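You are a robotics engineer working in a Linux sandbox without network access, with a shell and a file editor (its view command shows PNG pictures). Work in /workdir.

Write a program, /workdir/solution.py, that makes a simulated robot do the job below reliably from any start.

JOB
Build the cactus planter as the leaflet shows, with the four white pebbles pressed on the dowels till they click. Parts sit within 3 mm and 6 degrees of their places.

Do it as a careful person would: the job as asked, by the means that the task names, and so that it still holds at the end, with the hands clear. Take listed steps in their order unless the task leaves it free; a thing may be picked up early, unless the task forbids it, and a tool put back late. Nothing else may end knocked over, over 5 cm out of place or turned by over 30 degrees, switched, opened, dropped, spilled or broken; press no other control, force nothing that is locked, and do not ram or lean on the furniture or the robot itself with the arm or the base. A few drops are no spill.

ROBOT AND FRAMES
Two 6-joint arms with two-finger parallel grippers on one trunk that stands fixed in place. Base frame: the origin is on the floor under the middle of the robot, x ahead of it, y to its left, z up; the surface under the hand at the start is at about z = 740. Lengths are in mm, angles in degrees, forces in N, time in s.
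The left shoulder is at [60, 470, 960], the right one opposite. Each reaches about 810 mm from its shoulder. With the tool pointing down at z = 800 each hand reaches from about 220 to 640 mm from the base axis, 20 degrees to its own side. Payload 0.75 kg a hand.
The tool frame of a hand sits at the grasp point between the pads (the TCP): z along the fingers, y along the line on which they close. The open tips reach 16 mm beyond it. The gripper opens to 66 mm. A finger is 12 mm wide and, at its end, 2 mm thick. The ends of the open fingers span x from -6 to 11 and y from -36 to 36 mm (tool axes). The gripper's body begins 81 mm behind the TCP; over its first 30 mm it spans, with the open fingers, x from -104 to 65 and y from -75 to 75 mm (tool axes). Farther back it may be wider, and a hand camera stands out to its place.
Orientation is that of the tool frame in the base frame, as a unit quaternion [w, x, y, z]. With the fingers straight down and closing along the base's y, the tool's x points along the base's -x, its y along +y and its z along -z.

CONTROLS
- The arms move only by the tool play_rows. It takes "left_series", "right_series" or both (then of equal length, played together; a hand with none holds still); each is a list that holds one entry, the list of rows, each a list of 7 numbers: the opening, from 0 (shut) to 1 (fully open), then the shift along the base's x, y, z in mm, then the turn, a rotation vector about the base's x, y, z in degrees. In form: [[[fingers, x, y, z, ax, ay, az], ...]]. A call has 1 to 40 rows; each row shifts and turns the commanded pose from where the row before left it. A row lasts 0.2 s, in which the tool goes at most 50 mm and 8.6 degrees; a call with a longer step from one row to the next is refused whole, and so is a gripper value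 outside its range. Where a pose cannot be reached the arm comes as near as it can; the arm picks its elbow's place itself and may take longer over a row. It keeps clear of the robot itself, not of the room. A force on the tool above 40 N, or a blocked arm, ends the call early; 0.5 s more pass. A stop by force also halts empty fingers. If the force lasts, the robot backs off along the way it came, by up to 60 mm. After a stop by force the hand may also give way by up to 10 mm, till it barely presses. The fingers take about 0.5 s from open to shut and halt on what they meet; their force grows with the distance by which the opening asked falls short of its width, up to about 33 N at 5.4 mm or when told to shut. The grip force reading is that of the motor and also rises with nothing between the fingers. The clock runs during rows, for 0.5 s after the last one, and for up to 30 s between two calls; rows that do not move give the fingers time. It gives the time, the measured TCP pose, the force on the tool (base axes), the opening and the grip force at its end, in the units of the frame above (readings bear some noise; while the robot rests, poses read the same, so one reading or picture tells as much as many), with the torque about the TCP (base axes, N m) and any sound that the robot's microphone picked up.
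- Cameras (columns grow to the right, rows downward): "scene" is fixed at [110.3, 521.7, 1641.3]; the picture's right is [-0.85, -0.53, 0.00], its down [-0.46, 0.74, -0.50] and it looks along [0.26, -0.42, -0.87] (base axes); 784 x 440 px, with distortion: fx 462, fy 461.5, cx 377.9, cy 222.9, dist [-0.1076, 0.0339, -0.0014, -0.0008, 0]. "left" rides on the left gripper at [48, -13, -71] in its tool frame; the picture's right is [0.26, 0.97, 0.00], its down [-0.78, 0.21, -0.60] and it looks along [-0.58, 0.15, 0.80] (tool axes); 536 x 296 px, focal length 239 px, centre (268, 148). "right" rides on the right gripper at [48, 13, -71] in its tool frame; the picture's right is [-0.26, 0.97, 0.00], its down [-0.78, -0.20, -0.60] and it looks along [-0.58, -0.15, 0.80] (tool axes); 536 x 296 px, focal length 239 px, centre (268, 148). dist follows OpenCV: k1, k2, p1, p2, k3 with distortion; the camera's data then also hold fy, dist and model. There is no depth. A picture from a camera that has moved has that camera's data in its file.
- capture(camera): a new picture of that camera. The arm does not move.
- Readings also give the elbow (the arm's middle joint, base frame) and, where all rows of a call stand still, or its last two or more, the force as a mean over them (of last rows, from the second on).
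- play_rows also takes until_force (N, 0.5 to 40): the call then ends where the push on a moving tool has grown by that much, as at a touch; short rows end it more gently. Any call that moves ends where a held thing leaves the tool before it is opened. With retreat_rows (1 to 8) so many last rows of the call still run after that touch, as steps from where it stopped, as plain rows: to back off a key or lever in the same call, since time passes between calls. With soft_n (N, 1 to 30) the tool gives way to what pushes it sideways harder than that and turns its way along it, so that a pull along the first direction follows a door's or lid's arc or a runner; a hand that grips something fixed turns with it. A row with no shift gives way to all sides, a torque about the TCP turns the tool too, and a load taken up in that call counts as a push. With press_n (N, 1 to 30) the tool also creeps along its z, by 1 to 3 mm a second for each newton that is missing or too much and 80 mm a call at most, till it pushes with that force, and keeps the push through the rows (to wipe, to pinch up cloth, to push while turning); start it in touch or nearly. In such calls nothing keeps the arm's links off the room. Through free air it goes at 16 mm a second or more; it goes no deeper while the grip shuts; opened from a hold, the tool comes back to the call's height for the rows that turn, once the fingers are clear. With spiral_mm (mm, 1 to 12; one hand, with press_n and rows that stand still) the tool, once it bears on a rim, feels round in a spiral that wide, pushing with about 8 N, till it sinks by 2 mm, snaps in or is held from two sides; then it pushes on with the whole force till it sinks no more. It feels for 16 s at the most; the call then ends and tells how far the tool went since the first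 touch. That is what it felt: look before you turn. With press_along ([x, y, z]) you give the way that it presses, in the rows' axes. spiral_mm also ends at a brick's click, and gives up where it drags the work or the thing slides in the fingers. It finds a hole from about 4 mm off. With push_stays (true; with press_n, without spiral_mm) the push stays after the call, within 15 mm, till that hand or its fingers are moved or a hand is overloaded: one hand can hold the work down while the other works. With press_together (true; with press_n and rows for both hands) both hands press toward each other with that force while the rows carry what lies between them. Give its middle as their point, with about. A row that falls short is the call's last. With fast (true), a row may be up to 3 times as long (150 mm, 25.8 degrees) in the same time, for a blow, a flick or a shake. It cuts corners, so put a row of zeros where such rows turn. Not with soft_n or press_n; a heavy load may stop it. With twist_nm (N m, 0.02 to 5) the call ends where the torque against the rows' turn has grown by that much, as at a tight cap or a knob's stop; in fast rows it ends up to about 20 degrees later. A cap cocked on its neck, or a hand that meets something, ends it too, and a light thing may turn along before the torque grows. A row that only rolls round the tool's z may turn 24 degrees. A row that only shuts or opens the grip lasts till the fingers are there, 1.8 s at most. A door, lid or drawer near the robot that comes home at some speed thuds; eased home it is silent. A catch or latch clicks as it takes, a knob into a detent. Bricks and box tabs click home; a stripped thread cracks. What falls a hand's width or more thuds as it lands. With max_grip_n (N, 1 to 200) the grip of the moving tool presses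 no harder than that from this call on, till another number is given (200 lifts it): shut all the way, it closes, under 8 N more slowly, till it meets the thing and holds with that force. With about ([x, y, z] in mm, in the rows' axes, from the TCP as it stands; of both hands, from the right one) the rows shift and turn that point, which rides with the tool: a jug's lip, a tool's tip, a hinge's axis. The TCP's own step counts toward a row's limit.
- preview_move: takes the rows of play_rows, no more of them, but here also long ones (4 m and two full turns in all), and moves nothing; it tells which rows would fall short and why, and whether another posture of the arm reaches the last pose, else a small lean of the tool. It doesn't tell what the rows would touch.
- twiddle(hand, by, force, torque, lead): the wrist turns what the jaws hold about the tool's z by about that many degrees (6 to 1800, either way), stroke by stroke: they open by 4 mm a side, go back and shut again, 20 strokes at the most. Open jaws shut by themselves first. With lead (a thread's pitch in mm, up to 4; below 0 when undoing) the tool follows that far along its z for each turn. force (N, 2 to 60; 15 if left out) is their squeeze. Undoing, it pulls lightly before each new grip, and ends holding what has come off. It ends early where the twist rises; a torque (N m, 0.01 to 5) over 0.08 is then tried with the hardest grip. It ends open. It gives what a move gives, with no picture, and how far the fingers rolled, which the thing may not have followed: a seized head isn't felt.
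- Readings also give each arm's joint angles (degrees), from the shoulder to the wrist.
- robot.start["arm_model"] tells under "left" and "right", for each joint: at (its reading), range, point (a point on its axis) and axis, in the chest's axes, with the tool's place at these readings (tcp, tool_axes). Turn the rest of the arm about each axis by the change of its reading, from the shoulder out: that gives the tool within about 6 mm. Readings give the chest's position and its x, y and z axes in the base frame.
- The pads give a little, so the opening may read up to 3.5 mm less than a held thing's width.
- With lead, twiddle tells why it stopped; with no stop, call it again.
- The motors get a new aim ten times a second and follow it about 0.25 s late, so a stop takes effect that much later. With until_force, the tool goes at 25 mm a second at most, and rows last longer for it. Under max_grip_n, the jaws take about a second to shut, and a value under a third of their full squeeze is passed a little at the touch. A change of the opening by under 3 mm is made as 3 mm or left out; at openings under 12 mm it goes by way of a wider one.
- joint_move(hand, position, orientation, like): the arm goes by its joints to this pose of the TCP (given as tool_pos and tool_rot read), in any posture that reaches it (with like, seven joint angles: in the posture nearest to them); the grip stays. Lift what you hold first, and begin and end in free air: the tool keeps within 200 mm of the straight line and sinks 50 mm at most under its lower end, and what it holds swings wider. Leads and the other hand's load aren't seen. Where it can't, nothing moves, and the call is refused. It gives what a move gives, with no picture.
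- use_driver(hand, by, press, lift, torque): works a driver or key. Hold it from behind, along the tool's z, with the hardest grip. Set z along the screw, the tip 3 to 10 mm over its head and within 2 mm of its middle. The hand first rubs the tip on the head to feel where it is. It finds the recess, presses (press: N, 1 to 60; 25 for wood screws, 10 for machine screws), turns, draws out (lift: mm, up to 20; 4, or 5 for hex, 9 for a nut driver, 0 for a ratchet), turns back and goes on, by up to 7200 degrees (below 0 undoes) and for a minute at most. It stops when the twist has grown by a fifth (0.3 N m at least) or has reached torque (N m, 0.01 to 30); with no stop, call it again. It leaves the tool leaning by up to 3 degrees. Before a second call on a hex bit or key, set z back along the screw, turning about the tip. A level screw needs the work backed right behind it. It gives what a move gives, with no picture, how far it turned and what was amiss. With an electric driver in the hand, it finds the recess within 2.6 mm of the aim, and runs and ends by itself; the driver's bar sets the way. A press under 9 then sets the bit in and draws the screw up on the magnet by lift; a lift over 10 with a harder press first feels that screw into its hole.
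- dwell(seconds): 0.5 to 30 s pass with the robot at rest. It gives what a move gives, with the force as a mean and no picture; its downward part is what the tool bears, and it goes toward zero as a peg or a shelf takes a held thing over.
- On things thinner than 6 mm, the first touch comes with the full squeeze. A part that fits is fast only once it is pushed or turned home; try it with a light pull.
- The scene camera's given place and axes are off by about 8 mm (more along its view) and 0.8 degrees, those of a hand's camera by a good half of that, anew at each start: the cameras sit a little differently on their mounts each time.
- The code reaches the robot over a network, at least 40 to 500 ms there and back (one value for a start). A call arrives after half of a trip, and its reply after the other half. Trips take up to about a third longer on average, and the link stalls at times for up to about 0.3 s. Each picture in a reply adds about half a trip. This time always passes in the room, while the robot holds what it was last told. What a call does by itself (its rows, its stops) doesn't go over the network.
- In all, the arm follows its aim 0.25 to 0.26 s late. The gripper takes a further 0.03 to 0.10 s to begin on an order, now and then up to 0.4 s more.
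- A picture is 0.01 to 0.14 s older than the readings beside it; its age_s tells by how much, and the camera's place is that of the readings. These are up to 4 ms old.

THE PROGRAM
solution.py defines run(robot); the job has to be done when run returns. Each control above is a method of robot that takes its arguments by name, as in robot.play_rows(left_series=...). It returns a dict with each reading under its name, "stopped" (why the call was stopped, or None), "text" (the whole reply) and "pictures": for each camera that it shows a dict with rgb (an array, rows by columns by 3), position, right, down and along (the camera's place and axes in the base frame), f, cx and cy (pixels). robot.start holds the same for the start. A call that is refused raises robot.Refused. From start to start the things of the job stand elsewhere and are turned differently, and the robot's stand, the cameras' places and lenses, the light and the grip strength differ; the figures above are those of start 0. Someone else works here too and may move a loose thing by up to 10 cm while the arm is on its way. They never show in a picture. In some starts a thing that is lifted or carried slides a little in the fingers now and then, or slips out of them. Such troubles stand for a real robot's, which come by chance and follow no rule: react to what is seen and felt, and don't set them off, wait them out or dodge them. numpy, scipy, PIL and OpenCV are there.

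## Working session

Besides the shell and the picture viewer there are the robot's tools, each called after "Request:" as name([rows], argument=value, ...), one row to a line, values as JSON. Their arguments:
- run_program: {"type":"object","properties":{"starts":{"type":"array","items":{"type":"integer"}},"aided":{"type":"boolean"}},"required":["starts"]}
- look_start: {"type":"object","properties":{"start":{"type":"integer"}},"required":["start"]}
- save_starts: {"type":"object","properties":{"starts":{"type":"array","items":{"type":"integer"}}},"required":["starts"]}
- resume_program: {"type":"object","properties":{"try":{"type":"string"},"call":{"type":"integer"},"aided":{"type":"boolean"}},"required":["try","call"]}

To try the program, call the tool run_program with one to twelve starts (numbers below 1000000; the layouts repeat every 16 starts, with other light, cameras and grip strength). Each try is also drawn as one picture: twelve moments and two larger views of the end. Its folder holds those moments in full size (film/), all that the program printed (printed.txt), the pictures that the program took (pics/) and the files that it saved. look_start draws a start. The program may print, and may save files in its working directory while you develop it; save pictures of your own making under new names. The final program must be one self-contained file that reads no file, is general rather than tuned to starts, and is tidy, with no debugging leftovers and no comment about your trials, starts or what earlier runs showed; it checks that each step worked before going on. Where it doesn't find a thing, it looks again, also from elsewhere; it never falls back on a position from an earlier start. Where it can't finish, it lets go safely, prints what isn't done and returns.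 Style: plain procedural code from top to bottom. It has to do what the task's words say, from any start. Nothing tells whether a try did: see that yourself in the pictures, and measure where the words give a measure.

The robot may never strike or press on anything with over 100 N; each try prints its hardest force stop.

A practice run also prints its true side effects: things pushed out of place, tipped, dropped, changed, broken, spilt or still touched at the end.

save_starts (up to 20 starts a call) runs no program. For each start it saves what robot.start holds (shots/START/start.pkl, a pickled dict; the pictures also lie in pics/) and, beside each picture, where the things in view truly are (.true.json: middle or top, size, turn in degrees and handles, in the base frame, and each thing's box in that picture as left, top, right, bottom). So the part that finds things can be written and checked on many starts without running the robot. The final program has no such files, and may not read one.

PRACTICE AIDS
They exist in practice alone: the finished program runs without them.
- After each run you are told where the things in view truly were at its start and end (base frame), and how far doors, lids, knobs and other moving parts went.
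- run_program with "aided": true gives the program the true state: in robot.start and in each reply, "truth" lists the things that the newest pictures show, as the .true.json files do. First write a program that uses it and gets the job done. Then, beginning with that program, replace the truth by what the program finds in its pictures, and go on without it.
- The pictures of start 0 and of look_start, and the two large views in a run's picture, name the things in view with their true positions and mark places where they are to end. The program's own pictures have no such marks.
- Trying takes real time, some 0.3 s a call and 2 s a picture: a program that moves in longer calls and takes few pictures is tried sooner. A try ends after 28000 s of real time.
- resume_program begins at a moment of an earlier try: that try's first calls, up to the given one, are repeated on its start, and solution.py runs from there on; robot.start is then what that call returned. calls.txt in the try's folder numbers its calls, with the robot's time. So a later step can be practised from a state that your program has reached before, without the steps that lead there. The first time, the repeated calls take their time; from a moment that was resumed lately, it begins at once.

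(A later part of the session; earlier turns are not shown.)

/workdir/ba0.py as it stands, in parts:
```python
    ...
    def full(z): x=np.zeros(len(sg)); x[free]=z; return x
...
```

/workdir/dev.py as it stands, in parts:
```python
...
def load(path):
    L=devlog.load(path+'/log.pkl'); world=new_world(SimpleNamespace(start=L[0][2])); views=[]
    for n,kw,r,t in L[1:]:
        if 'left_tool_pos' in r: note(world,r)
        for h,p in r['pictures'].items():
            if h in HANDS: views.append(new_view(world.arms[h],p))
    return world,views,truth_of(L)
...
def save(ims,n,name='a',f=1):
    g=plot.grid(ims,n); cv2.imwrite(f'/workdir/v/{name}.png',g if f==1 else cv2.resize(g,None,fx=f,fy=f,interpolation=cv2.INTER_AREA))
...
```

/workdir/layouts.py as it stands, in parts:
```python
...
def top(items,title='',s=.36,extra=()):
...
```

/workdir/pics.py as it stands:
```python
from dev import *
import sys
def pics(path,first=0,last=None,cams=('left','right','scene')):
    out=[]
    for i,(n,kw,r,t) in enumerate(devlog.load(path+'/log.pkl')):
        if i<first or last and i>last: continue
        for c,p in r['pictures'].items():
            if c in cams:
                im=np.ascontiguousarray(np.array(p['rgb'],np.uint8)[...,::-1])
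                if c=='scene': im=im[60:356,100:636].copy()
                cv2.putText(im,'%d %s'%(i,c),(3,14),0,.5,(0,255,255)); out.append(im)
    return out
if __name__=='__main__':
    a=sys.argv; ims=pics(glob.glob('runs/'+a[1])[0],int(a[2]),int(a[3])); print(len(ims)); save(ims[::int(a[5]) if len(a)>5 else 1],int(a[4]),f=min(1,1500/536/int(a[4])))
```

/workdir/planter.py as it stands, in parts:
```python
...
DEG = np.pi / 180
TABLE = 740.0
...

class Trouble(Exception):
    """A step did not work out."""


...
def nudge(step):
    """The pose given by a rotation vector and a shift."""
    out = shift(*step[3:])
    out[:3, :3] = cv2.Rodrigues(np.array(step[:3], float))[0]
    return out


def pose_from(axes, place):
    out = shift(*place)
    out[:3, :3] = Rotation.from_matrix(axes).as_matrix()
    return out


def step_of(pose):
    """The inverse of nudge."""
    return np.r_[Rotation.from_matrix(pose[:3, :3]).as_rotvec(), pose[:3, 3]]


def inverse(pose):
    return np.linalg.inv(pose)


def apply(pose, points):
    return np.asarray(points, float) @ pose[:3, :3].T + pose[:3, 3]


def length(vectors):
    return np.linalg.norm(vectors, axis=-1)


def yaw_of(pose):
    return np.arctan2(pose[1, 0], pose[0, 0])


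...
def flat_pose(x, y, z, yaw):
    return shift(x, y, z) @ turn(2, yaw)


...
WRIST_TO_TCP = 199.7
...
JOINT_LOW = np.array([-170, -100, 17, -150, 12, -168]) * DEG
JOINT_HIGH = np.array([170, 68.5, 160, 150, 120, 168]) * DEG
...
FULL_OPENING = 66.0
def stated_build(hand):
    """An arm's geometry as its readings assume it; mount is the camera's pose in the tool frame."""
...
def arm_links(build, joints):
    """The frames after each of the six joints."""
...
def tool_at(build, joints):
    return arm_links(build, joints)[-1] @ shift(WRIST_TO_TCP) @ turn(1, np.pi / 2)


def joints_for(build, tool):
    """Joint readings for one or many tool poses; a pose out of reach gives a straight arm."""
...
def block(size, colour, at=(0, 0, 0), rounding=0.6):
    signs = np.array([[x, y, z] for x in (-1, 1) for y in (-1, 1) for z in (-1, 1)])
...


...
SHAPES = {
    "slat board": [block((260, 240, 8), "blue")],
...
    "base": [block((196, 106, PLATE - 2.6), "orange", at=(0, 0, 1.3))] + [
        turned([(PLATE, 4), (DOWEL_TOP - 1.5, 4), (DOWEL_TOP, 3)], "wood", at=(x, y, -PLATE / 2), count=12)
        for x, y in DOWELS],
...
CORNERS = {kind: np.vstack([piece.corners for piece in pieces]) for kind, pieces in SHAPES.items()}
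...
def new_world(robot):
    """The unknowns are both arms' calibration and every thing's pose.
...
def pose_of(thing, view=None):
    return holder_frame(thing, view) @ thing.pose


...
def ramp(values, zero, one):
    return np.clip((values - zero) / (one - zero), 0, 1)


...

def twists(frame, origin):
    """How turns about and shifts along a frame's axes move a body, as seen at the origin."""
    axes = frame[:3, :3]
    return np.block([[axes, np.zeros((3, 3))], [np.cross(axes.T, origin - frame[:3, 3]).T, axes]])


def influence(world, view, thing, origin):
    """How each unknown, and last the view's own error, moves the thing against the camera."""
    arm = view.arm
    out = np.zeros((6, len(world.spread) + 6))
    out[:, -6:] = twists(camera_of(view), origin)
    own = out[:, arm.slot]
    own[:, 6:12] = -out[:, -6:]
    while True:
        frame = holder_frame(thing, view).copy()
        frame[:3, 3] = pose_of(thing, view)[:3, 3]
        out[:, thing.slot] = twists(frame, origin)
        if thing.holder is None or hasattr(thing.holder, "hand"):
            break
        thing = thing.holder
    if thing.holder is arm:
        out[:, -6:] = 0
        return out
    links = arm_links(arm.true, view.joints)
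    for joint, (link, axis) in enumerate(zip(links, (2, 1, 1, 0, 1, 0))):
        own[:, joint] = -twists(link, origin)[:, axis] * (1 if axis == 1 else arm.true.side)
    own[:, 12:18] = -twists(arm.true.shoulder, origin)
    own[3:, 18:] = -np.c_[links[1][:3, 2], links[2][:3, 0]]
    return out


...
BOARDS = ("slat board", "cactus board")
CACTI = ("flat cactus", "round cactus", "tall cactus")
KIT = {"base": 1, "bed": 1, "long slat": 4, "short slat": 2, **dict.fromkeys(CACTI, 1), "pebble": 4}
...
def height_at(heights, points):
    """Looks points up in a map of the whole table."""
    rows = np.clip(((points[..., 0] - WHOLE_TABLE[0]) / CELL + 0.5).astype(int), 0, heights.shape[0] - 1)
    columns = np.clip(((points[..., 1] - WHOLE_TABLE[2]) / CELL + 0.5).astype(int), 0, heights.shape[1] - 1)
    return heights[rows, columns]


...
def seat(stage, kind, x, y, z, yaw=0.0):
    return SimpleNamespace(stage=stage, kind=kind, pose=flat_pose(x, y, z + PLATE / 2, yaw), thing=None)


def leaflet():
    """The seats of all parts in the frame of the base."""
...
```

View /workdir/v/a.png

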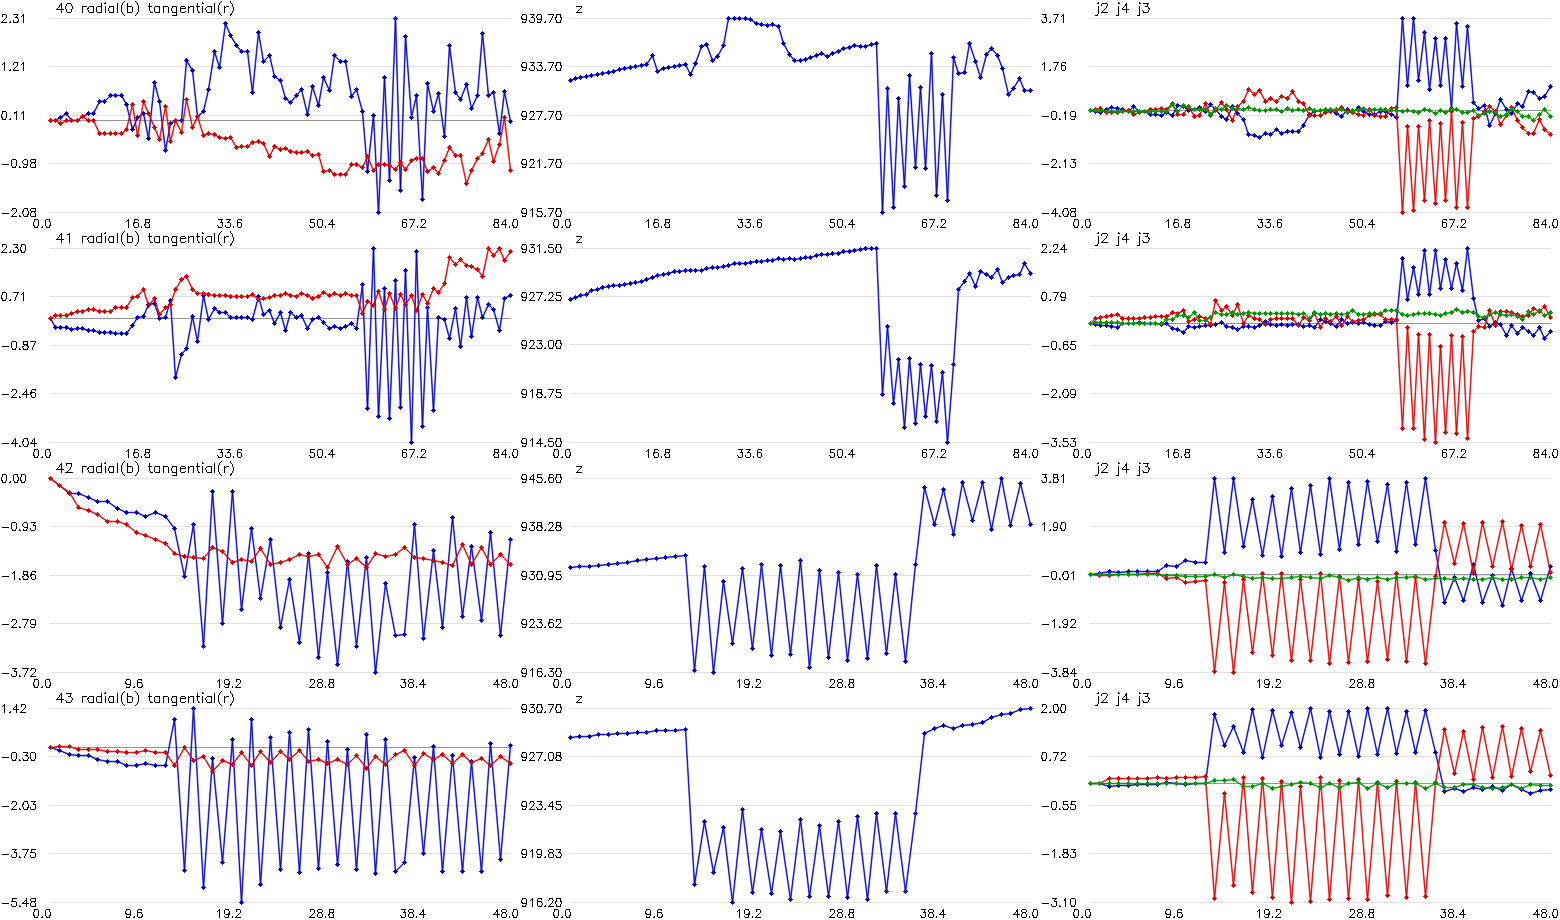

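```bash
cd /workdir
cat > build.sh <<'EOF'
#!/bin/bash
# build.sh -> planter.py ; build.sh final -> solution.py without #dev lines ; build.sh TAIL.py -> solution.py = planter.py + tail
cd /workdir
cat src/p[0-9]*.py > planter.py
if [ "$1" = final ]; then grep -v '#dev$' planter.py > solution.py
elif [ -n "$1" ]; then cat planter.py "$1" > solution.py; fi
EOF
cat > src/p3_motion.py <<'EOF'


# ---------------------------------------------------------------- moving

FRICTION = np.array([0.3, 0.85, 0.45, 0.12, 0.12, 0.3]) * DEG
STICKY = np.array([0, 1, 0, 0, 0, 1])  # joints that are left leaning on their friction after a move
NIMBLE = [1, 3, 4, 5]  # joints that make the fine steps
PARKED = np.array([-18, -14, 107, 0, 87, -18]) * DEG


def new_arm(hand):
    """joints are as read, aim is what the motors were last told, lead the part of it that overcomes friction."""
    return SimpleNamespace(hand=hand, stated=stated_build(hand), true=stated_build(hand), joints=None, aim=None,
                           lead=np.zeros(6), order=FULL_OPENING, opening=FULL_OPENING, held=None)


def tool_of(arm):
    return tool_at(arm.true, arm.joints)


def note(world, reply):
    for hand, arm in world.arms.items():
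        axes = Rotation.from_quat(np.roll(reply[hand + "_tool_rot"], -1)).as_matrix()
        arm.joints = joints_for(arm.stated, pose_from(axes, reply[hand + "_tool_pos"]))
        arm.opening = reply[hand + "_gripper_width"]
    return reply


def aim_for(joints):
    """The aim at which these joints rest in the middle of their friction, against gravity."""
    sag = np.zeros(np.shape(joints))
    sag[..., 1] = -0.65 - 1.25 * np.sin(joints[..., 1])
    sag[..., 2] = -0.57
    sag[..., 3] = 0.45 * np.sin(joints[..., 3])
    sag[..., 4] = -0.3 * np.sin(joints[..., 1] + joints[..., 2] + joints[..., 4])
    return joints + sag * DEG


def play(world, arm, aims, **options):
    """Sends the motors through these aims, one a row, and returns the last reply."""
    rows = []
    for aim in aims:
        before, after = tool_at(arm.stated, np.array([arm.aim, aim]))
        move = after[:3, 3] - before[:3, 3]
        spin = step_of(after @ inverse(before))[:3] / DEG
        parts = int(max(length(move) / 49, length(spin) / 8.4)) + 1
        rows += [np.r_[arm.order / FULL_OPENING, move / parts, spin / parts].tolist()] * parts
        arm.aim = aim
    for first in range(0, len(rows), 40):
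        series = {arm.hand + "_series": [rows[first:first + 40]]}
        reply = note(world, world.robot.play_rows(**series, **options))
        if reply["stopped"]:
            say("STOPPED", reply["stopped"]) #dev
            anchor(world, arm, arm.joints)
            break
    return reply


def anchor(world, arm, joints):
    """Goes to these joints by an absolute move, after which the aim is known exactly."""
    arm.aim, arm.lead = aim_for(joints), np.zeros(6)
    tool = tool_at(arm.stated, arm.aim)
    note(world, world.robot.joint_move(
        hand=arm.hand, position=tool[:3, 3].tolist(),
        orientation=np.roll(Rotation.from_matrix(tool[:3, :3]).as_quat(), 1).tolist(),
        like=np.insert(arm.aim / DEG, 2, 0).tolist()))


def densely(waypoints, count=12):
    return np.vstack([waypoints[0]] + [np.linspace(a, b, count + 1)[1:] for a, b in zip(waypoints, waypoints[1:])])


def glide(world, arm, waypoints, pace=36.0):
    """Goes through joint waypoints at pace mm a row, pushing each joint through its friction."""
    path = densely([arm.joints, *waypoints])
    tools = tool_at(arm.stated, path)
    shifts = length(np.diff(tools[:, :3, 3], axis=0))
    turns = length(np.diff(tools[:, :3, :3], axis=0).reshape(-1, 9)) / np.sqrt(2)
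    effort = np.r_[0, np.cumsum(np.maximum(shifts, turns / DEG * 4.7) / pace + 1e-9)]
    count = int(effort[-1]) + 3
    speeds = np.minimum(2.5, np.minimum(np.arange(count) + 1, count - np.arange(count)))
    marks = np.r_[0, np.cumsum(speeds)] / speeds.sum() * effort[-1]
    stops = np.column_stack([np.interp(marks, effort, angles) for angles in path.T])
    push = np.tanh(np.diff(stops, axis=0) / speeds[:, None] * speeds.sum() / FRICTION * 3) * FRICTION
    aims = aim_for(stops[1:]) + push
    arm.lead = push[-1] * STICKY
    return play(world, arm, [*aims, aims[-1], aim_for(stops[-1]) + arm.lead])


def between(start, end, share):
    """The pose this share of the straight way from start to end."""
    pose = nudge(np.r_[step_of(end @ inverse(start))[:3] * share, 0, 0, 0]) @ start
    pose[:3, 3] = start[:3, 3] + share * (end[:3, 3] - start[:3, 3])
    return pose


def line(arm, start, end):
    """Joint waypoints on the straight way between two tool poses."""
    step = step_of(inverse(start) @ end)
    shares = np.linspace(0, 1, int(max(length(step[3:]) / 12, length(step[:3]) / (4 * DEG))) + 2)[1:]
    tools = np.array([between(start, end, share) for share in shares])
    return np.clip(joints_for(arm.true, tools), JOINT_LOW - DEG, JOINT_HIGH + DEG)


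def slide(world, arm, tool, pace=10.0):
    return glide(world, arm, line(arm, tool_of(arm), tool), pace)


def twists(frame, origin):
    """How turns about and shifts along a frame's axes move a body, as seen at the origin."""
    axes = frame[:3, :3]
    return np.block([[axes, np.zeros((3, 3))], [np.cross(axes.T, origin - frame[:3, 3]).T, axes]])


def joint_twists(build, joints, origin):
    return np.column_stack([twists(link, origin)[:, axis] * (1 if axis == 1 else build.side)
                            for link, axis in zip(arm_links(build, joints), (2, 1, 1, 0, 1, 0))])


def miss(arm, tool, point):
    """The turn and the shift, of a point of the tool frame, that are lacking to the wanted tool pose."""
    now = tool_of(arm)
    return np.r_[step_of(tool @ inverse(now))[:3], apply(tool, point) - apply(now, point)]


def inch(world, arm, tool, point, rows=1, rise=False):
    """A fine step that brings a point of the tool frame to its place and lets the tool lean a little for it."""
    weights = np.array([25, 25, 100, 1, 1, 1])
    wanted = miss(arm, tool, point)
    if not rise:
        wanted[5] = min(wanted[5], 0)
    moves = joint_twists(arm.true, arm.joints, apply(tool_of(arm), point))[:, NIMBLE]
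    step = np.zeros(6)
    step[NIMBLE] = np.linalg.lstsq(moves * weights[:, None], wanted * weights, rcond=None)[0]
    step *= [0, 1, 0, 0.85, 0.85, 1]
    lead = np.where(abs(step) > 0.13 * DEG, np.sign(step) * np.maximum(0.75 * FRICTION, arm.lead * np.sign(step)) * STICKY, arm.lead)
    aims = arm.aim + lead - arm.lead + np.outer(np.arange(1, rows + 1) / rows, step)
    arm.lead = lead
    return play(world, arm, [*aims, aims[-1]])


def set_opening(world, arm, opening):
    arm.order = min(opening, FULL_OPENING)
    return play(world, arm, [arm.aim] * 2)
EOF
python - <<'EOF'
s=open('/workdir/src/p4_vision.py').read()
i=s.index("def twists("); j=s.index("def influence(")
s=s[:i]+s[j:]
s=s.replace('''    for joint, (link, axis) in enumerate(zip(links, (2, 1, 1, 0, 1, 0))):
        own[:, joint] = -twists(link, origin)[:, axis] * (1 if axis == 1 else arm.true.side)
''','''    own[:, :6] = -joint_twists(arm.true, view.joints, origin)
''')
open('/workdir/src/p4_vision.py','w').write(s)
s=open('/workdir/src/p1_geometry.py').read()
s=s.replace('''class Trouble(Exception):''','''def say(*words): #dev
    with open("dev.txt", "a") as f: print(*[np.round(w, 2) if isinstance(w, (float, np.ndarray, list)) else w for w in words], file=f) #dev
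class Trouble(Exception):''')
open('/workdir/src/p1_geometry.py','w').write(s)
EOF
cat >> src/p6_plan.py <<'EOF'


# ---------------------------------------------------------------- where to build and where to put things aside

def outline_points(kind, margin):
    """Level points all over a thing's footprint and this far around it."""
    half = abs(CORNERS[kind]).max(0)[:2] + margin
    xs, ys = (np.linspace(-size, size, int(size / 5) + 2) for size in half)
    return np.array([[x, y, 0] for x in xs for y in ys])


def tilt_needed(arm, points, ways=None):
    """A cost for how far the tool must tilt, along these level ways or else outward, to reach the points."""
    out = points[..., :2] - arm.true.shoulder[:2, 3]
    ways = out / length(out)[..., None] if ways is None else ways[..., :2]
    ways = ways * np.sign((ways * out).sum(-1))[..., None]
    cost = np.full(out.shape[:-1], 12.0)
    for tilt in np.arange(48, -1, -6):
        spare = 590 - tilt**2 / 100 - length(out - WRIST_TO_TCP * np.sin(tilt * DEG) * ways)
        cost = np.where(spare > 0, np.minimum(cost, (tilt / 28) ** 2 + ramp(spare, 40, 0)), cost)
    return cost


def site_costs(world, sites):
    """For each pose of the base, how hard it is to bring all loose parts there."""
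    total = np.zeros(len(sites))
    for thing in loose_parts(world):
        seats = [seat for seat in world.seats if seat.kind == thing.kind]
        poses = np.array([sites @ seat.pose for seat in seats])
        ways = None if thing.kind == "pebble" else poses[..., :3, 0]
        costs = []
        for arm in world.arms.values():
            place = tilt_needed(arm, poses[..., :3, 3], ways)
            pick = tilt_needed(arm, thing.pose[:3, 3], thing.pose[:3, 0] if thing.kind.endswith("slat") else None)
            costs.append(place + 3 * (pick > 5))
        total += np.min(costs, 0).mean(0)
    return total


def loose_parts(world):
    return [thing for thing in world.things if thing.holder is None and thing.kind in KIT and thing.kind != "base"]


def swept(start, ends, points, margin):
    """Which points the base comes within margin of on its straight way to each end: ends by points."""
    spin = np.arctan2(ends[:, 1, 0], ends[:, 0, 0]) - yaw_of(start)
    spin = (spin + np.pi) % (2 * np.pi) - np.pi
    out = np.zeros((len(ends), len(points)), bool)
    for share in np.linspace(0.1, 1, 10):
        yaws = (yaw_of(start) + share * spin)[:, None]
        away = points[None, :, :2] - (start[:2, 3] + share * (ends[:, :2, 3] - start[:2, 3]))[:, None]
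        along = abs(away[..., 0] * np.cos(yaws) + away[..., 1] * np.sin(yaws)) - 98
        across = abs(away[..., 1] * np.cos(yaws) - away[..., 0] * np.sin(yaws)) - 53
        out |= np.hypot(np.maximum(along, 0), np.maximum(across, 0)) < margin * min(1, 0.2 + 1.6 * share)
    return out


def in_the_way(world, thing, sites):
    pose = pose_of(thing)
    points = apply(pose, SHAPES[thing.kind][0].points[::4 if thing.kind in BOARDS else 8])
    points = points[length(points[:, :2] - world.base.pose[:2, 3]) < 400]
    return swept(world.base.pose, sites, points, 8 if thing.kind in BOARDS else 18).any(1)


def ranked_sites(world):
    """Poses to which the base might be dragged, the best first, with their costs."""
    start = world.base.pose
    sites = np.array([start] + [flat_pose(x, y, start[2, 3], yaw_of(start) + spin * DEG) for x in range(350, 540, 15)
                                for y in range(-150, 151, 15) for spin in range(-60, 61, 15)])
    moved, turned = length(sites[:, :2, 3] - start[:2, 3]), length(sites[:, :2, 0] - start[:2, 0])
    costs = site_costs(world, sites) + 1.5 * (moved > 0) + moved / 150 + 2 * turned
    corners = CORNERS["base"] @ np.swapaxes(sites[:, :3, :3], 1, 2) + sites[:, None, :3, 3]
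    costs[1:][((corners[1:, :, 0] < FRONT_EDGE) | (height_at(world.clutter, corners[1:]) > TABLE)).any(1)] = np.inf
    for thing in world.things:
        if thing is not world.base and thing.holder is None:
            rows = np.flatnonzero(costs[1:] < costs[0]) + 1
            toll = np.inf if thing.kind in (*BOARDS, "bed") else 5 if thing.kind in CACTI else 2
            costs[rows[in_the_way(world, thing, sites[rows])]] += toll
    order = np.argsort(costs)
    order = order[costs[order] <= costs[0]]
    return sites[order], costs[order]


FRONT_EDGE = 300.0
EOF
cat > t.py <<'EOF'
from dev import *
import layouts
def saved(s):
    world=new_world(SimpleNamespace(start=devlog.load(glob.glob(f'runs/00[78]_start{s}')[0]+'/log.pkl')[0][2]))
    arms,world.things,world.spread,world.clutter=pickle.load(open(f'v/w{s}.pkl','rb')); world.base=world.things[2]; world.seats=leaflet()
    for h,a in world.arms.items(): a.joints=PARKED.copy(); a.true=arms[h].true; a.table_colour=arms[h].table_colour
    return world
if __name__=='__main__':
  ims=[]
  for s in range(32,48):
    world=saved(s); t0=time.time(); sites,costs=ranked_sites(world)
    clear=[t.kind for t in loose_parts(world) if in_the_way(world,t,sites[:1])[0]]
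    print(s%16,'%.1f s'%(time.time()-t0),'stay %.1f best %.1f reach %.1f'%(costs[-1],costs[0],site_costs(world,sites[:1])[0]),clear)
    ims.append(layouts.top([(t.kind,t.pose) for t in world.things],str(s%16),extra=[('base',sites[0])]))
  save(ims,4)
EOF
./build.sh; python t.py
```

```text
0 0.2 s stay 39.4 best 12.8 reach 9.7 []
1 0.1 s stay 19.6 best 14.3 reach 4.8 ['long slat', 'tall cactus']
2 0.2 s stay 48.3 best 12.0 reach 7.2 ['long slat']
3 0.1 s stay 29.2 best 13.1 reach 6.6 ['pebble']
4 0.2 s stay 39.0 best 13.1 reach 9.5 []
5 0.2 s stay 101.9 best 17.4 reach 5.5 ['long slat', 'tall cactus', 'pebble']
6 0.2 s stay 86.7 best 14.4 reach 4.1 ['long slat', 'pebble', 'pebble']
7 0.2 s stay 60.2 best 16.6 reach 10.6 ['short slat']
8 0.2 s stay 86.1 best 11.7 reach 5.0 ['short slat', 'pebble']
9 0.1 s stay 21.6 best 9.0 reach 4.3 ['short slat']
10 0.2 s stay 48.7 best 14.9 reach 6.4 ['short slat', 'pebble', 'pebble']
11 0.1 s stay 41.8 best 19.6 reach 15.0 ['short slat']
12 0.1 s stay 29.8 best 18.3 reach 10.3 ['pebble', 'pebble']
13 0.1 s stay 29.7 best 10.0 reach 5.5 ['pebble']
14 0.1 s stay 11.1 best 10.3 reach 4.6 ['short slat']
15 0.2 s stay 59.3 best 13.1 reach 8.9 ['long slat']
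```

View /workdir/v/a.png

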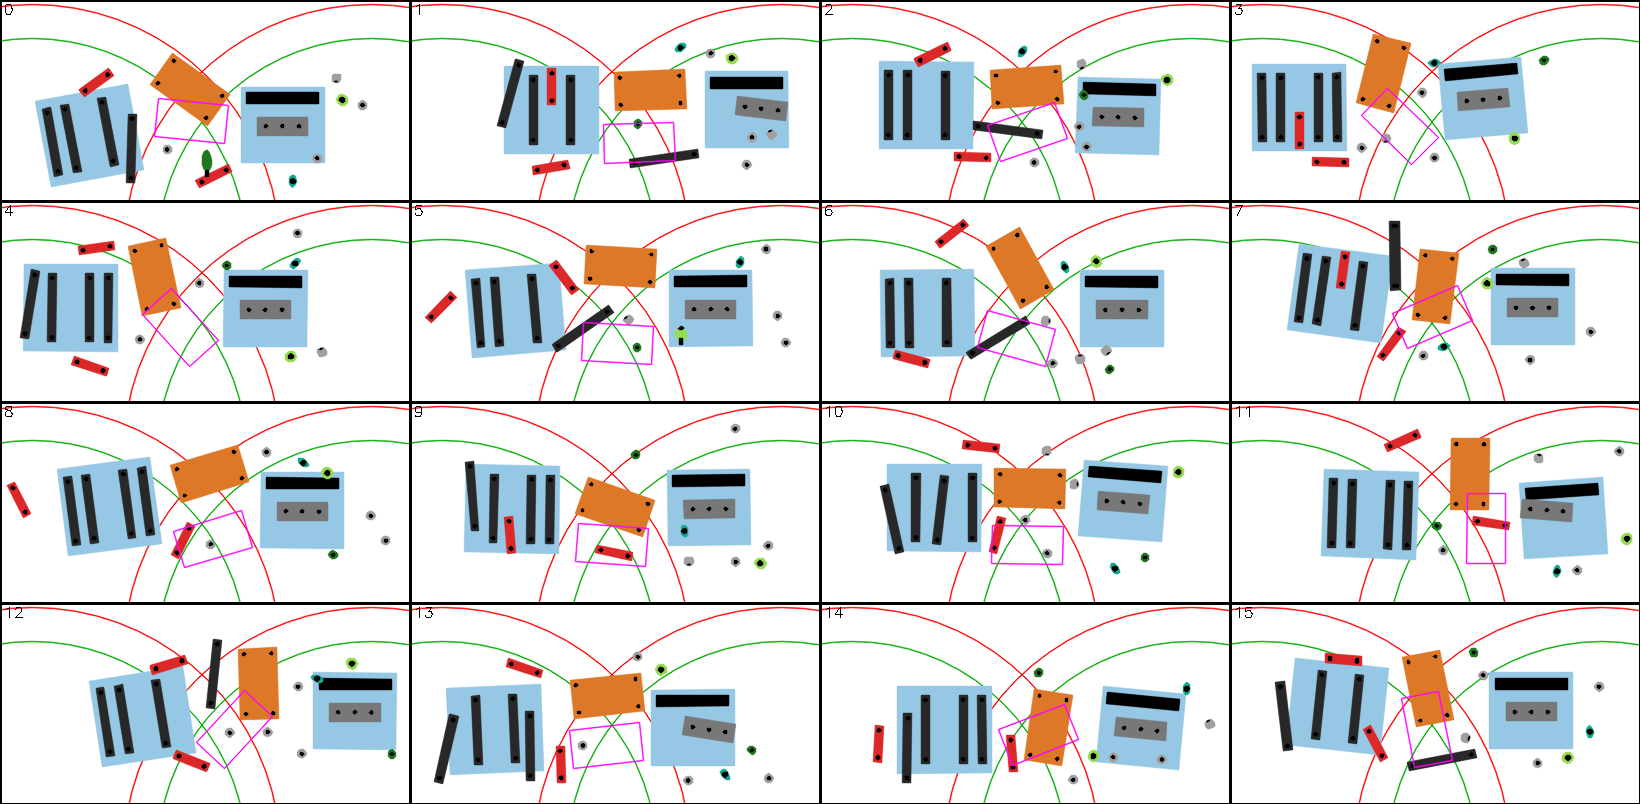

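```bash
cd /workdir && ls && wc -l src/*.py && cat src/p1_geometry.py src/p2_shapes.py
```

```text
__pycache__
ba0.py
boxfit.py
build.sh
dev.py
devlog.py
ev.sh
evalfind.py
geo0.py
kin0.py
labels.py
layouts.py
pics
pics.py
planter.py
plot.py
runs
shapefit.py
shots
solution.py
src
start0
survey_opt.py
t.py
t2.py
tail_exp.py
tail_survey.py
trk0.py
v
  143 src/p1_geometry.py
  120 src/p2_shapes.py
  144 src/p3_motion.py
  348 src/p4_vision.py
  250 src/p5_find.py
  263 src/p6_plan.py
   97 src/p7_do.py
 1365 total
"""Builds the cactus planter: slats over the dowels, pebbles, gravel bed, cacti.

The hand cameras first survey the table. These pictures calibrate both arms and show
where the parts lie. Each part is then looked at from nearby, taken, put in its place
and checked. Lengths are in mm, angles in radians, poses are 4 x 4 matrices.
"""
from copy import copy
from types import SimpleNamespace

import cv2
import numpy as np
from scipy.spatial import ConvexHull
from scipy.spatial.transform import Rotation

cv2.setNumThreads(1)

DEG = np.pi / 180
TABLE = 740.0
HANDS = ("left", "right")
SIDE = {"left": -1, "right": 1}
UP = np.array([0.0, 0.0, 1.0])


def say(*words): #dev
    with open("dev.txt", "a") as f: print(*[np.round(w, 2) if isinstance(w, (float, np.ndarray, list)) else w for w in words], file=f) #dev
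class Trouble(Exception):
    """A step did not work out."""


# ---------------------------------------------------------------- poses

def turn(axis, angle):
    """The pose that turns about x, y or z (axis 0, 1 or 2); angle may be an array."""
    angle = np.asarray(angle, float)
    out = np.tile(np.eye(4), angle.shape + (1, 1))
    i, j = (axis + 1) % 3, (axis + 2) % 3
    out[..., i, i] = out[..., j, j] = np.cos(angle)
    out[..., j, i] = np.sin(angle)
    out[..., i, j] = -np.sin(angle)
    return out


def shift(x=0.0, y=0.0, z=0.0):
    out = np.eye(4)
    out[:3, 3] = x, y, z
    return out


def nudge(step):
    """The pose given by a rotation vector and a shift."""
    out = shift(*step[3:])
    out[:3, :3] = cv2.Rodrigues(np.array(step[:3], float))[0]
    return out


def pose_from(axes, place):
    out = shift(*place)
    out[:3, :3] = Rotation.from_matrix(axes).as_matrix()
    return out


def step_of(pose):
    """The inverse of nudge."""
    return np.r_[Rotation.from_matrix(pose[:3, :3]).as_rotvec(), pose[:3, 3]]


def inverse(pose):
    return np.linalg.inv(pose)


def apply(pose, points):
    return np.asarray(points, float) @ pose[:3, :3].T + pose[:3, 3]


def length(vectors):
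    return np.linalg.norm(vectors, axis=-1)


def yaw_of(pose):
    return np.arctan2(pose[1, 0], pose[0, 0])


def lean_of(pose):
    """The angle between the pose's z axis and the vertical."""
    return np.arccos(np.clip(pose[2, 2], -1, 1))


def flat_pose(x, y, z, yaw):
    return shift(x, y, z) @ turn(2, yaw)


# ---------------------------------------------------------------- the arms

ELBOW_AHEAD = 59.55
WRIST_TO_TCP = 199.7
TOOL_DOWN = turn(1, np.pi)
JOINT_LOW = np.array([-170, -100, 17, -150, 12, -168]) * DEG
JOINT_HIGH = np.array([170, 68.5, 160, 150, 120, 168]) * DEG
PAD_X = 3.0
TIP_Z = 16.0
FULL_OPENING = 66.0


def stated_build(hand):
    """An arm's geometry as its readings assume it; mount is the camera's pose in the tool frame."""
    side = SIDE[hand]
    axes = np.array([[-0.2564 * side, 0.9666, 0.0], [-0.7757, -0.2060 * side, -0.5967],
                     [-0.5768, -0.1528 * side, 0.8025]])
    return SimpleNamespace(side=side, shoulder=shift(60, -470 * side, 960), upper=300.0, fore=300.0,
                           offsets=np.zeros(6), mount=pose_from(axes.T, (48.15, 12.85 * side, -71.15)))


def arm_links(build, joints):
    """The frames after each of the six joints."""
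    angles = np.moveaxis(joints + build.offsets, -1, 0)
    links = [build.shoulder @ turn(2, build.side * angles[0])]
    links.append(links[-1] @ turn(1, angles[1]))
    links.append(links[-1] @ shift(ELBOW_AHEAD, 0, build.upper) @ turn(1, angles[2] - np.pi / 2))
    links.append(links[-1] @ shift(build.fore) @ turn(0, build.side * angles[3]))
    links.append(links[-1] @ turn(1, angles[4]))
    links.append(links[-1] @ turn(0, build.side * angles[5]))
    return links


def tool_at(build, joints):
    return arm_links(build, joints)[-1] @ shift(WRIST_TO_TCP) @ turn(1, np.pi / 2)


def joints_for(build, tool):
    """Joint readings for one or many tool poses; a pose out of reach gives a straight arm."""
    tool = inverse(build.shoulder) @ tool
    wrist = tool[..., :3, 3] - WRIST_TO_TCP * tool[..., :3, 2]
    heading = np.arctan2(wrist[..., 1], wrist[..., 0])
    rise = np.arctan2(wrist[..., 2], length(wrist[..., :2]))
    span, upper, fore = length(wrist), np.hypot(ELBOW_AHEAD, build.upper), build.fore
    over = np.arccos(np.clip((upper**2 + span**2 - fore**2) / (2 * upper * span), -1, 1))
    under = np.arccos(np.clip((fore**2 + span**2 - upper**2) / (2 * fore * span), -1, 1))
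    lift = np.arctan2(build.upper, ELBOW_AHEAD) - rise - over
    rest = turn(1, rise - under) @ turn(2, -heading) @ tool @ turn(1, -np.pi / 2)
    return np.stack([build.side * heading, lift, np.pi / 2 + under - rise - lift,
                     build.side * np.arctan2(rest[..., 1, 0], -rest[..., 2, 0]),
                     np.arccos(np.clip(rest[..., 0, 0], -1, 1)),
                     build.side * np.arctan2(rest[..., 0, 1], rest[..., 0, 2])], -1) - build.offsets


# ---------------------------------------------------------------- shapes

PLATE = 17.0
SLAT = 13.0
DOWEL_TOP = 67.0
DOWELS = np.array([[83.0, 38.0], [83.0, -38.0], [-83.0, 38.0], [-83.0, -38.0]])
BED = (140.0, 50.0, 52.0)
HOLE_PITCH = 46.0
STEM = 16.0
PEBBLE = 20.0


def solid(corners, colour, rounding=0.0):
    """A convex piece: its face planes, and points along its edges with the faces that meet there."""
    corners = np.array(corners, float)
    hull = ConvexHull(corners)
    normals = hull.equations[:, :3]
    points, ways, faces = [], [], []
    for i, triangle in enumerate(hull.simplices):
        for k, j in enumerate(hull.neighbors[i]):
            if j > i and normals[i] @ normals[j] < 0.99999:
                start, end = corners[np.delete(triangle, k)]
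                count = int(np.ceil(length(end - start) / 4))
                points += [start + (end - start) * (n + 0.5) / count for n in range(count)]
                ways += [(end - start) / count] * count
                faces += [normals[[i, j]]] * count
    centre = (corners.max(0) + corners.min(0)) / 2
    return SimpleNamespace(colour=colour, corners=corners[hull.vertices], centre=centre, rounding=rounding,
                           radius=length(corners - centre).max(),
                           planes=np.unique(hull.equations.round(5), axis=0),
                           points=np.array(points), ways=np.array(ways), faces=np.array(faces))


def circle(count):
    angles = np.arange(count) * 2 * np.pi / count
    return np.c_[np.cos(angles), np.sin(angles), np.zeros(count)]


def block(size, colour, at=(0, 0, 0), rounding=0.6):
    signs = np.array([[x, y, z] for x in (-1, 1) for y in (-1, 1) for z in (-1, 1)])
    return solid(signs * np.array(size) / 2 + at, colour, rounding)


def turned(profile, colour, at=(0, 0, 0), oval=1.0, count=16):
    """A piece as from a lathe, given by pairs of height and radius."""
    rings = [circle(count) * [radius, radius * oval, 0] + height * UP for height, radius in profile]
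    return solid(np.vstack(rings) + at, colour)


def hole(x, y, z, radius=4.25):
    """The rim of a hole in a level face."""
    rim = circle(16) * radius
    return SimpleNamespace(colour="hole", corners=rim + [x, y, z], centre=np.array([x, y, z], float),
                           radius=radius, rounding=0.0, planes=None, points=rim + [x, y, z],
                           ways=np.cross(UP, rim) * np.pi / 8, faces=np.tile([UP, -UP], (16, 1, 1)))


def slat_shape(size, colour):
    return [block((size, 22, SLAT), colour, rounding=1.2)] + [
        hole(end * (size / 2 - 12), 0, face * SLAT / 2) for end in (-1, 1) for face in (-1, 1)]


def cactus_shape(width, depth, height, colour, flower=None):
    outline = [(-1, 0.45), (-0.9, 0.66), (-0.7, 0.85), (-0.4, 0.97), (0, 1), (0.4, 0.93),
               (0.7, 0.74), (0.9, 0.47), (1, 0.18)]
    body = turned([(z * height / 2, r * width / 2) for z, r in outline], colour, oval=depth / width)
    pieces = [body, turned([(-STEM, 3.8), (0, 3.8)], "wood", at=(0, 0, -height / 2), count=12)]
    if flower:
        pieces.append(turned([(0, 5), (2.5, 7)], flower, at=(0, 0, height / 2), count=12))
    return pieces


SHAPES = {
    "slat board": [block((260, 240, 8), "blue")],
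    "cactus board": [block((230, 210, 8), "blue"), block((200, 30, 18), "rail", at=(0, 74.5, 13))],
    "base": [block((196, 106, PLATE - 2.6), "orange", at=(0, 0, 1.3))] + [
        turned([(PLATE, 4), (DOWEL_TOP - 1.5, 4), (DOWEL_TOP, 3)], "wood", at=(x, y, -PLATE / 2), count=12)
        for x, y in DOWELS],
    "long slat": slat_shape(190, "dark"),
    "short slat": slat_shape(100, "red"),
    "pebble": [turned([(-10, 8.6), (-7, 10.8), (-3, 11.8), (3, 11.8), (7, 10.8), (10, 8.6)], "white"),
               hole(0, 0, -PEBBLE / 2, 4.3)],
    "bed": [block(BED, "grey")] + [hole(n * HOLE_PITCH, 0, BED[2] / 2) for n in (-1, 0, 1)],
    "round cactus": cactus_shape(31, 29, 32, "lime", "pink"),
    "tall cactus": cactus_shape(24, 21, 55, "green"),
    "flat cactus": cactus_shape(33, 18, 44, "teal", "yellow"),
}
CORNERS = {kind: np.vstack([piece.corners for piece in pieces]) for kind, pieces in SHAPES.items()}


def finger_shape(side):
    """One finger of the shut gripper, from rows of z and the spans in x and y there."""
    rows = [(15.5, (-1.5, 7.5), (0, 2.6)), (-17, (-11, 15), (2.2, 15.5)), (-36, (-20, 19.5), (5.5, 22.5)),
            (-48, (-24, 27), (6, 28)), (-85, (-20, 20), (5, 25))]
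    return [solid([[x, side * y, z] for z, xs, ys in pair for x in xs for y in ys], "black")
            for pair in zip(rows, rows[1:])]


COLOURS = sorted({piece.colour for pieces in SHAPES.values() for piece in pieces})
FINGERS = {side: finger_shape(side) for side in (-1, 1)}


def hit_distances(piece, pose, eye, rays, swell=0.0):
    """How many ray lengths from the eye each ray enters the piece; infinite where it misses."""
    out = np.full(len(rays), np.inf)
    towards = apply(pose, piece.centre) - eye
    along = rays @ towards
    near = towards @ towards - along**2 / (rays**2).sum(1) < (piece.radius + 2 * abs(swell)) ** 2
    if piece.planes is None or not near.any():
        return out
    normals = piece.planes[:, :3] @ pose[:3, :3].T
    gaps = normals @ (eye - pose[:3, 3]) + piece.planes[:, 3] - swell
    rates = rays[near] @ normals.T + 1e-9
    crossings = -gaps / rates
    enter = np.where(rates < 0, crossings, -np.inf).max(1)
    leave = np.where(rates > 0, crossings, np.inf).min(1)
    out[near] = np.where((enter < leave) & (leave > 0), enter, np.inf)
    return out
```

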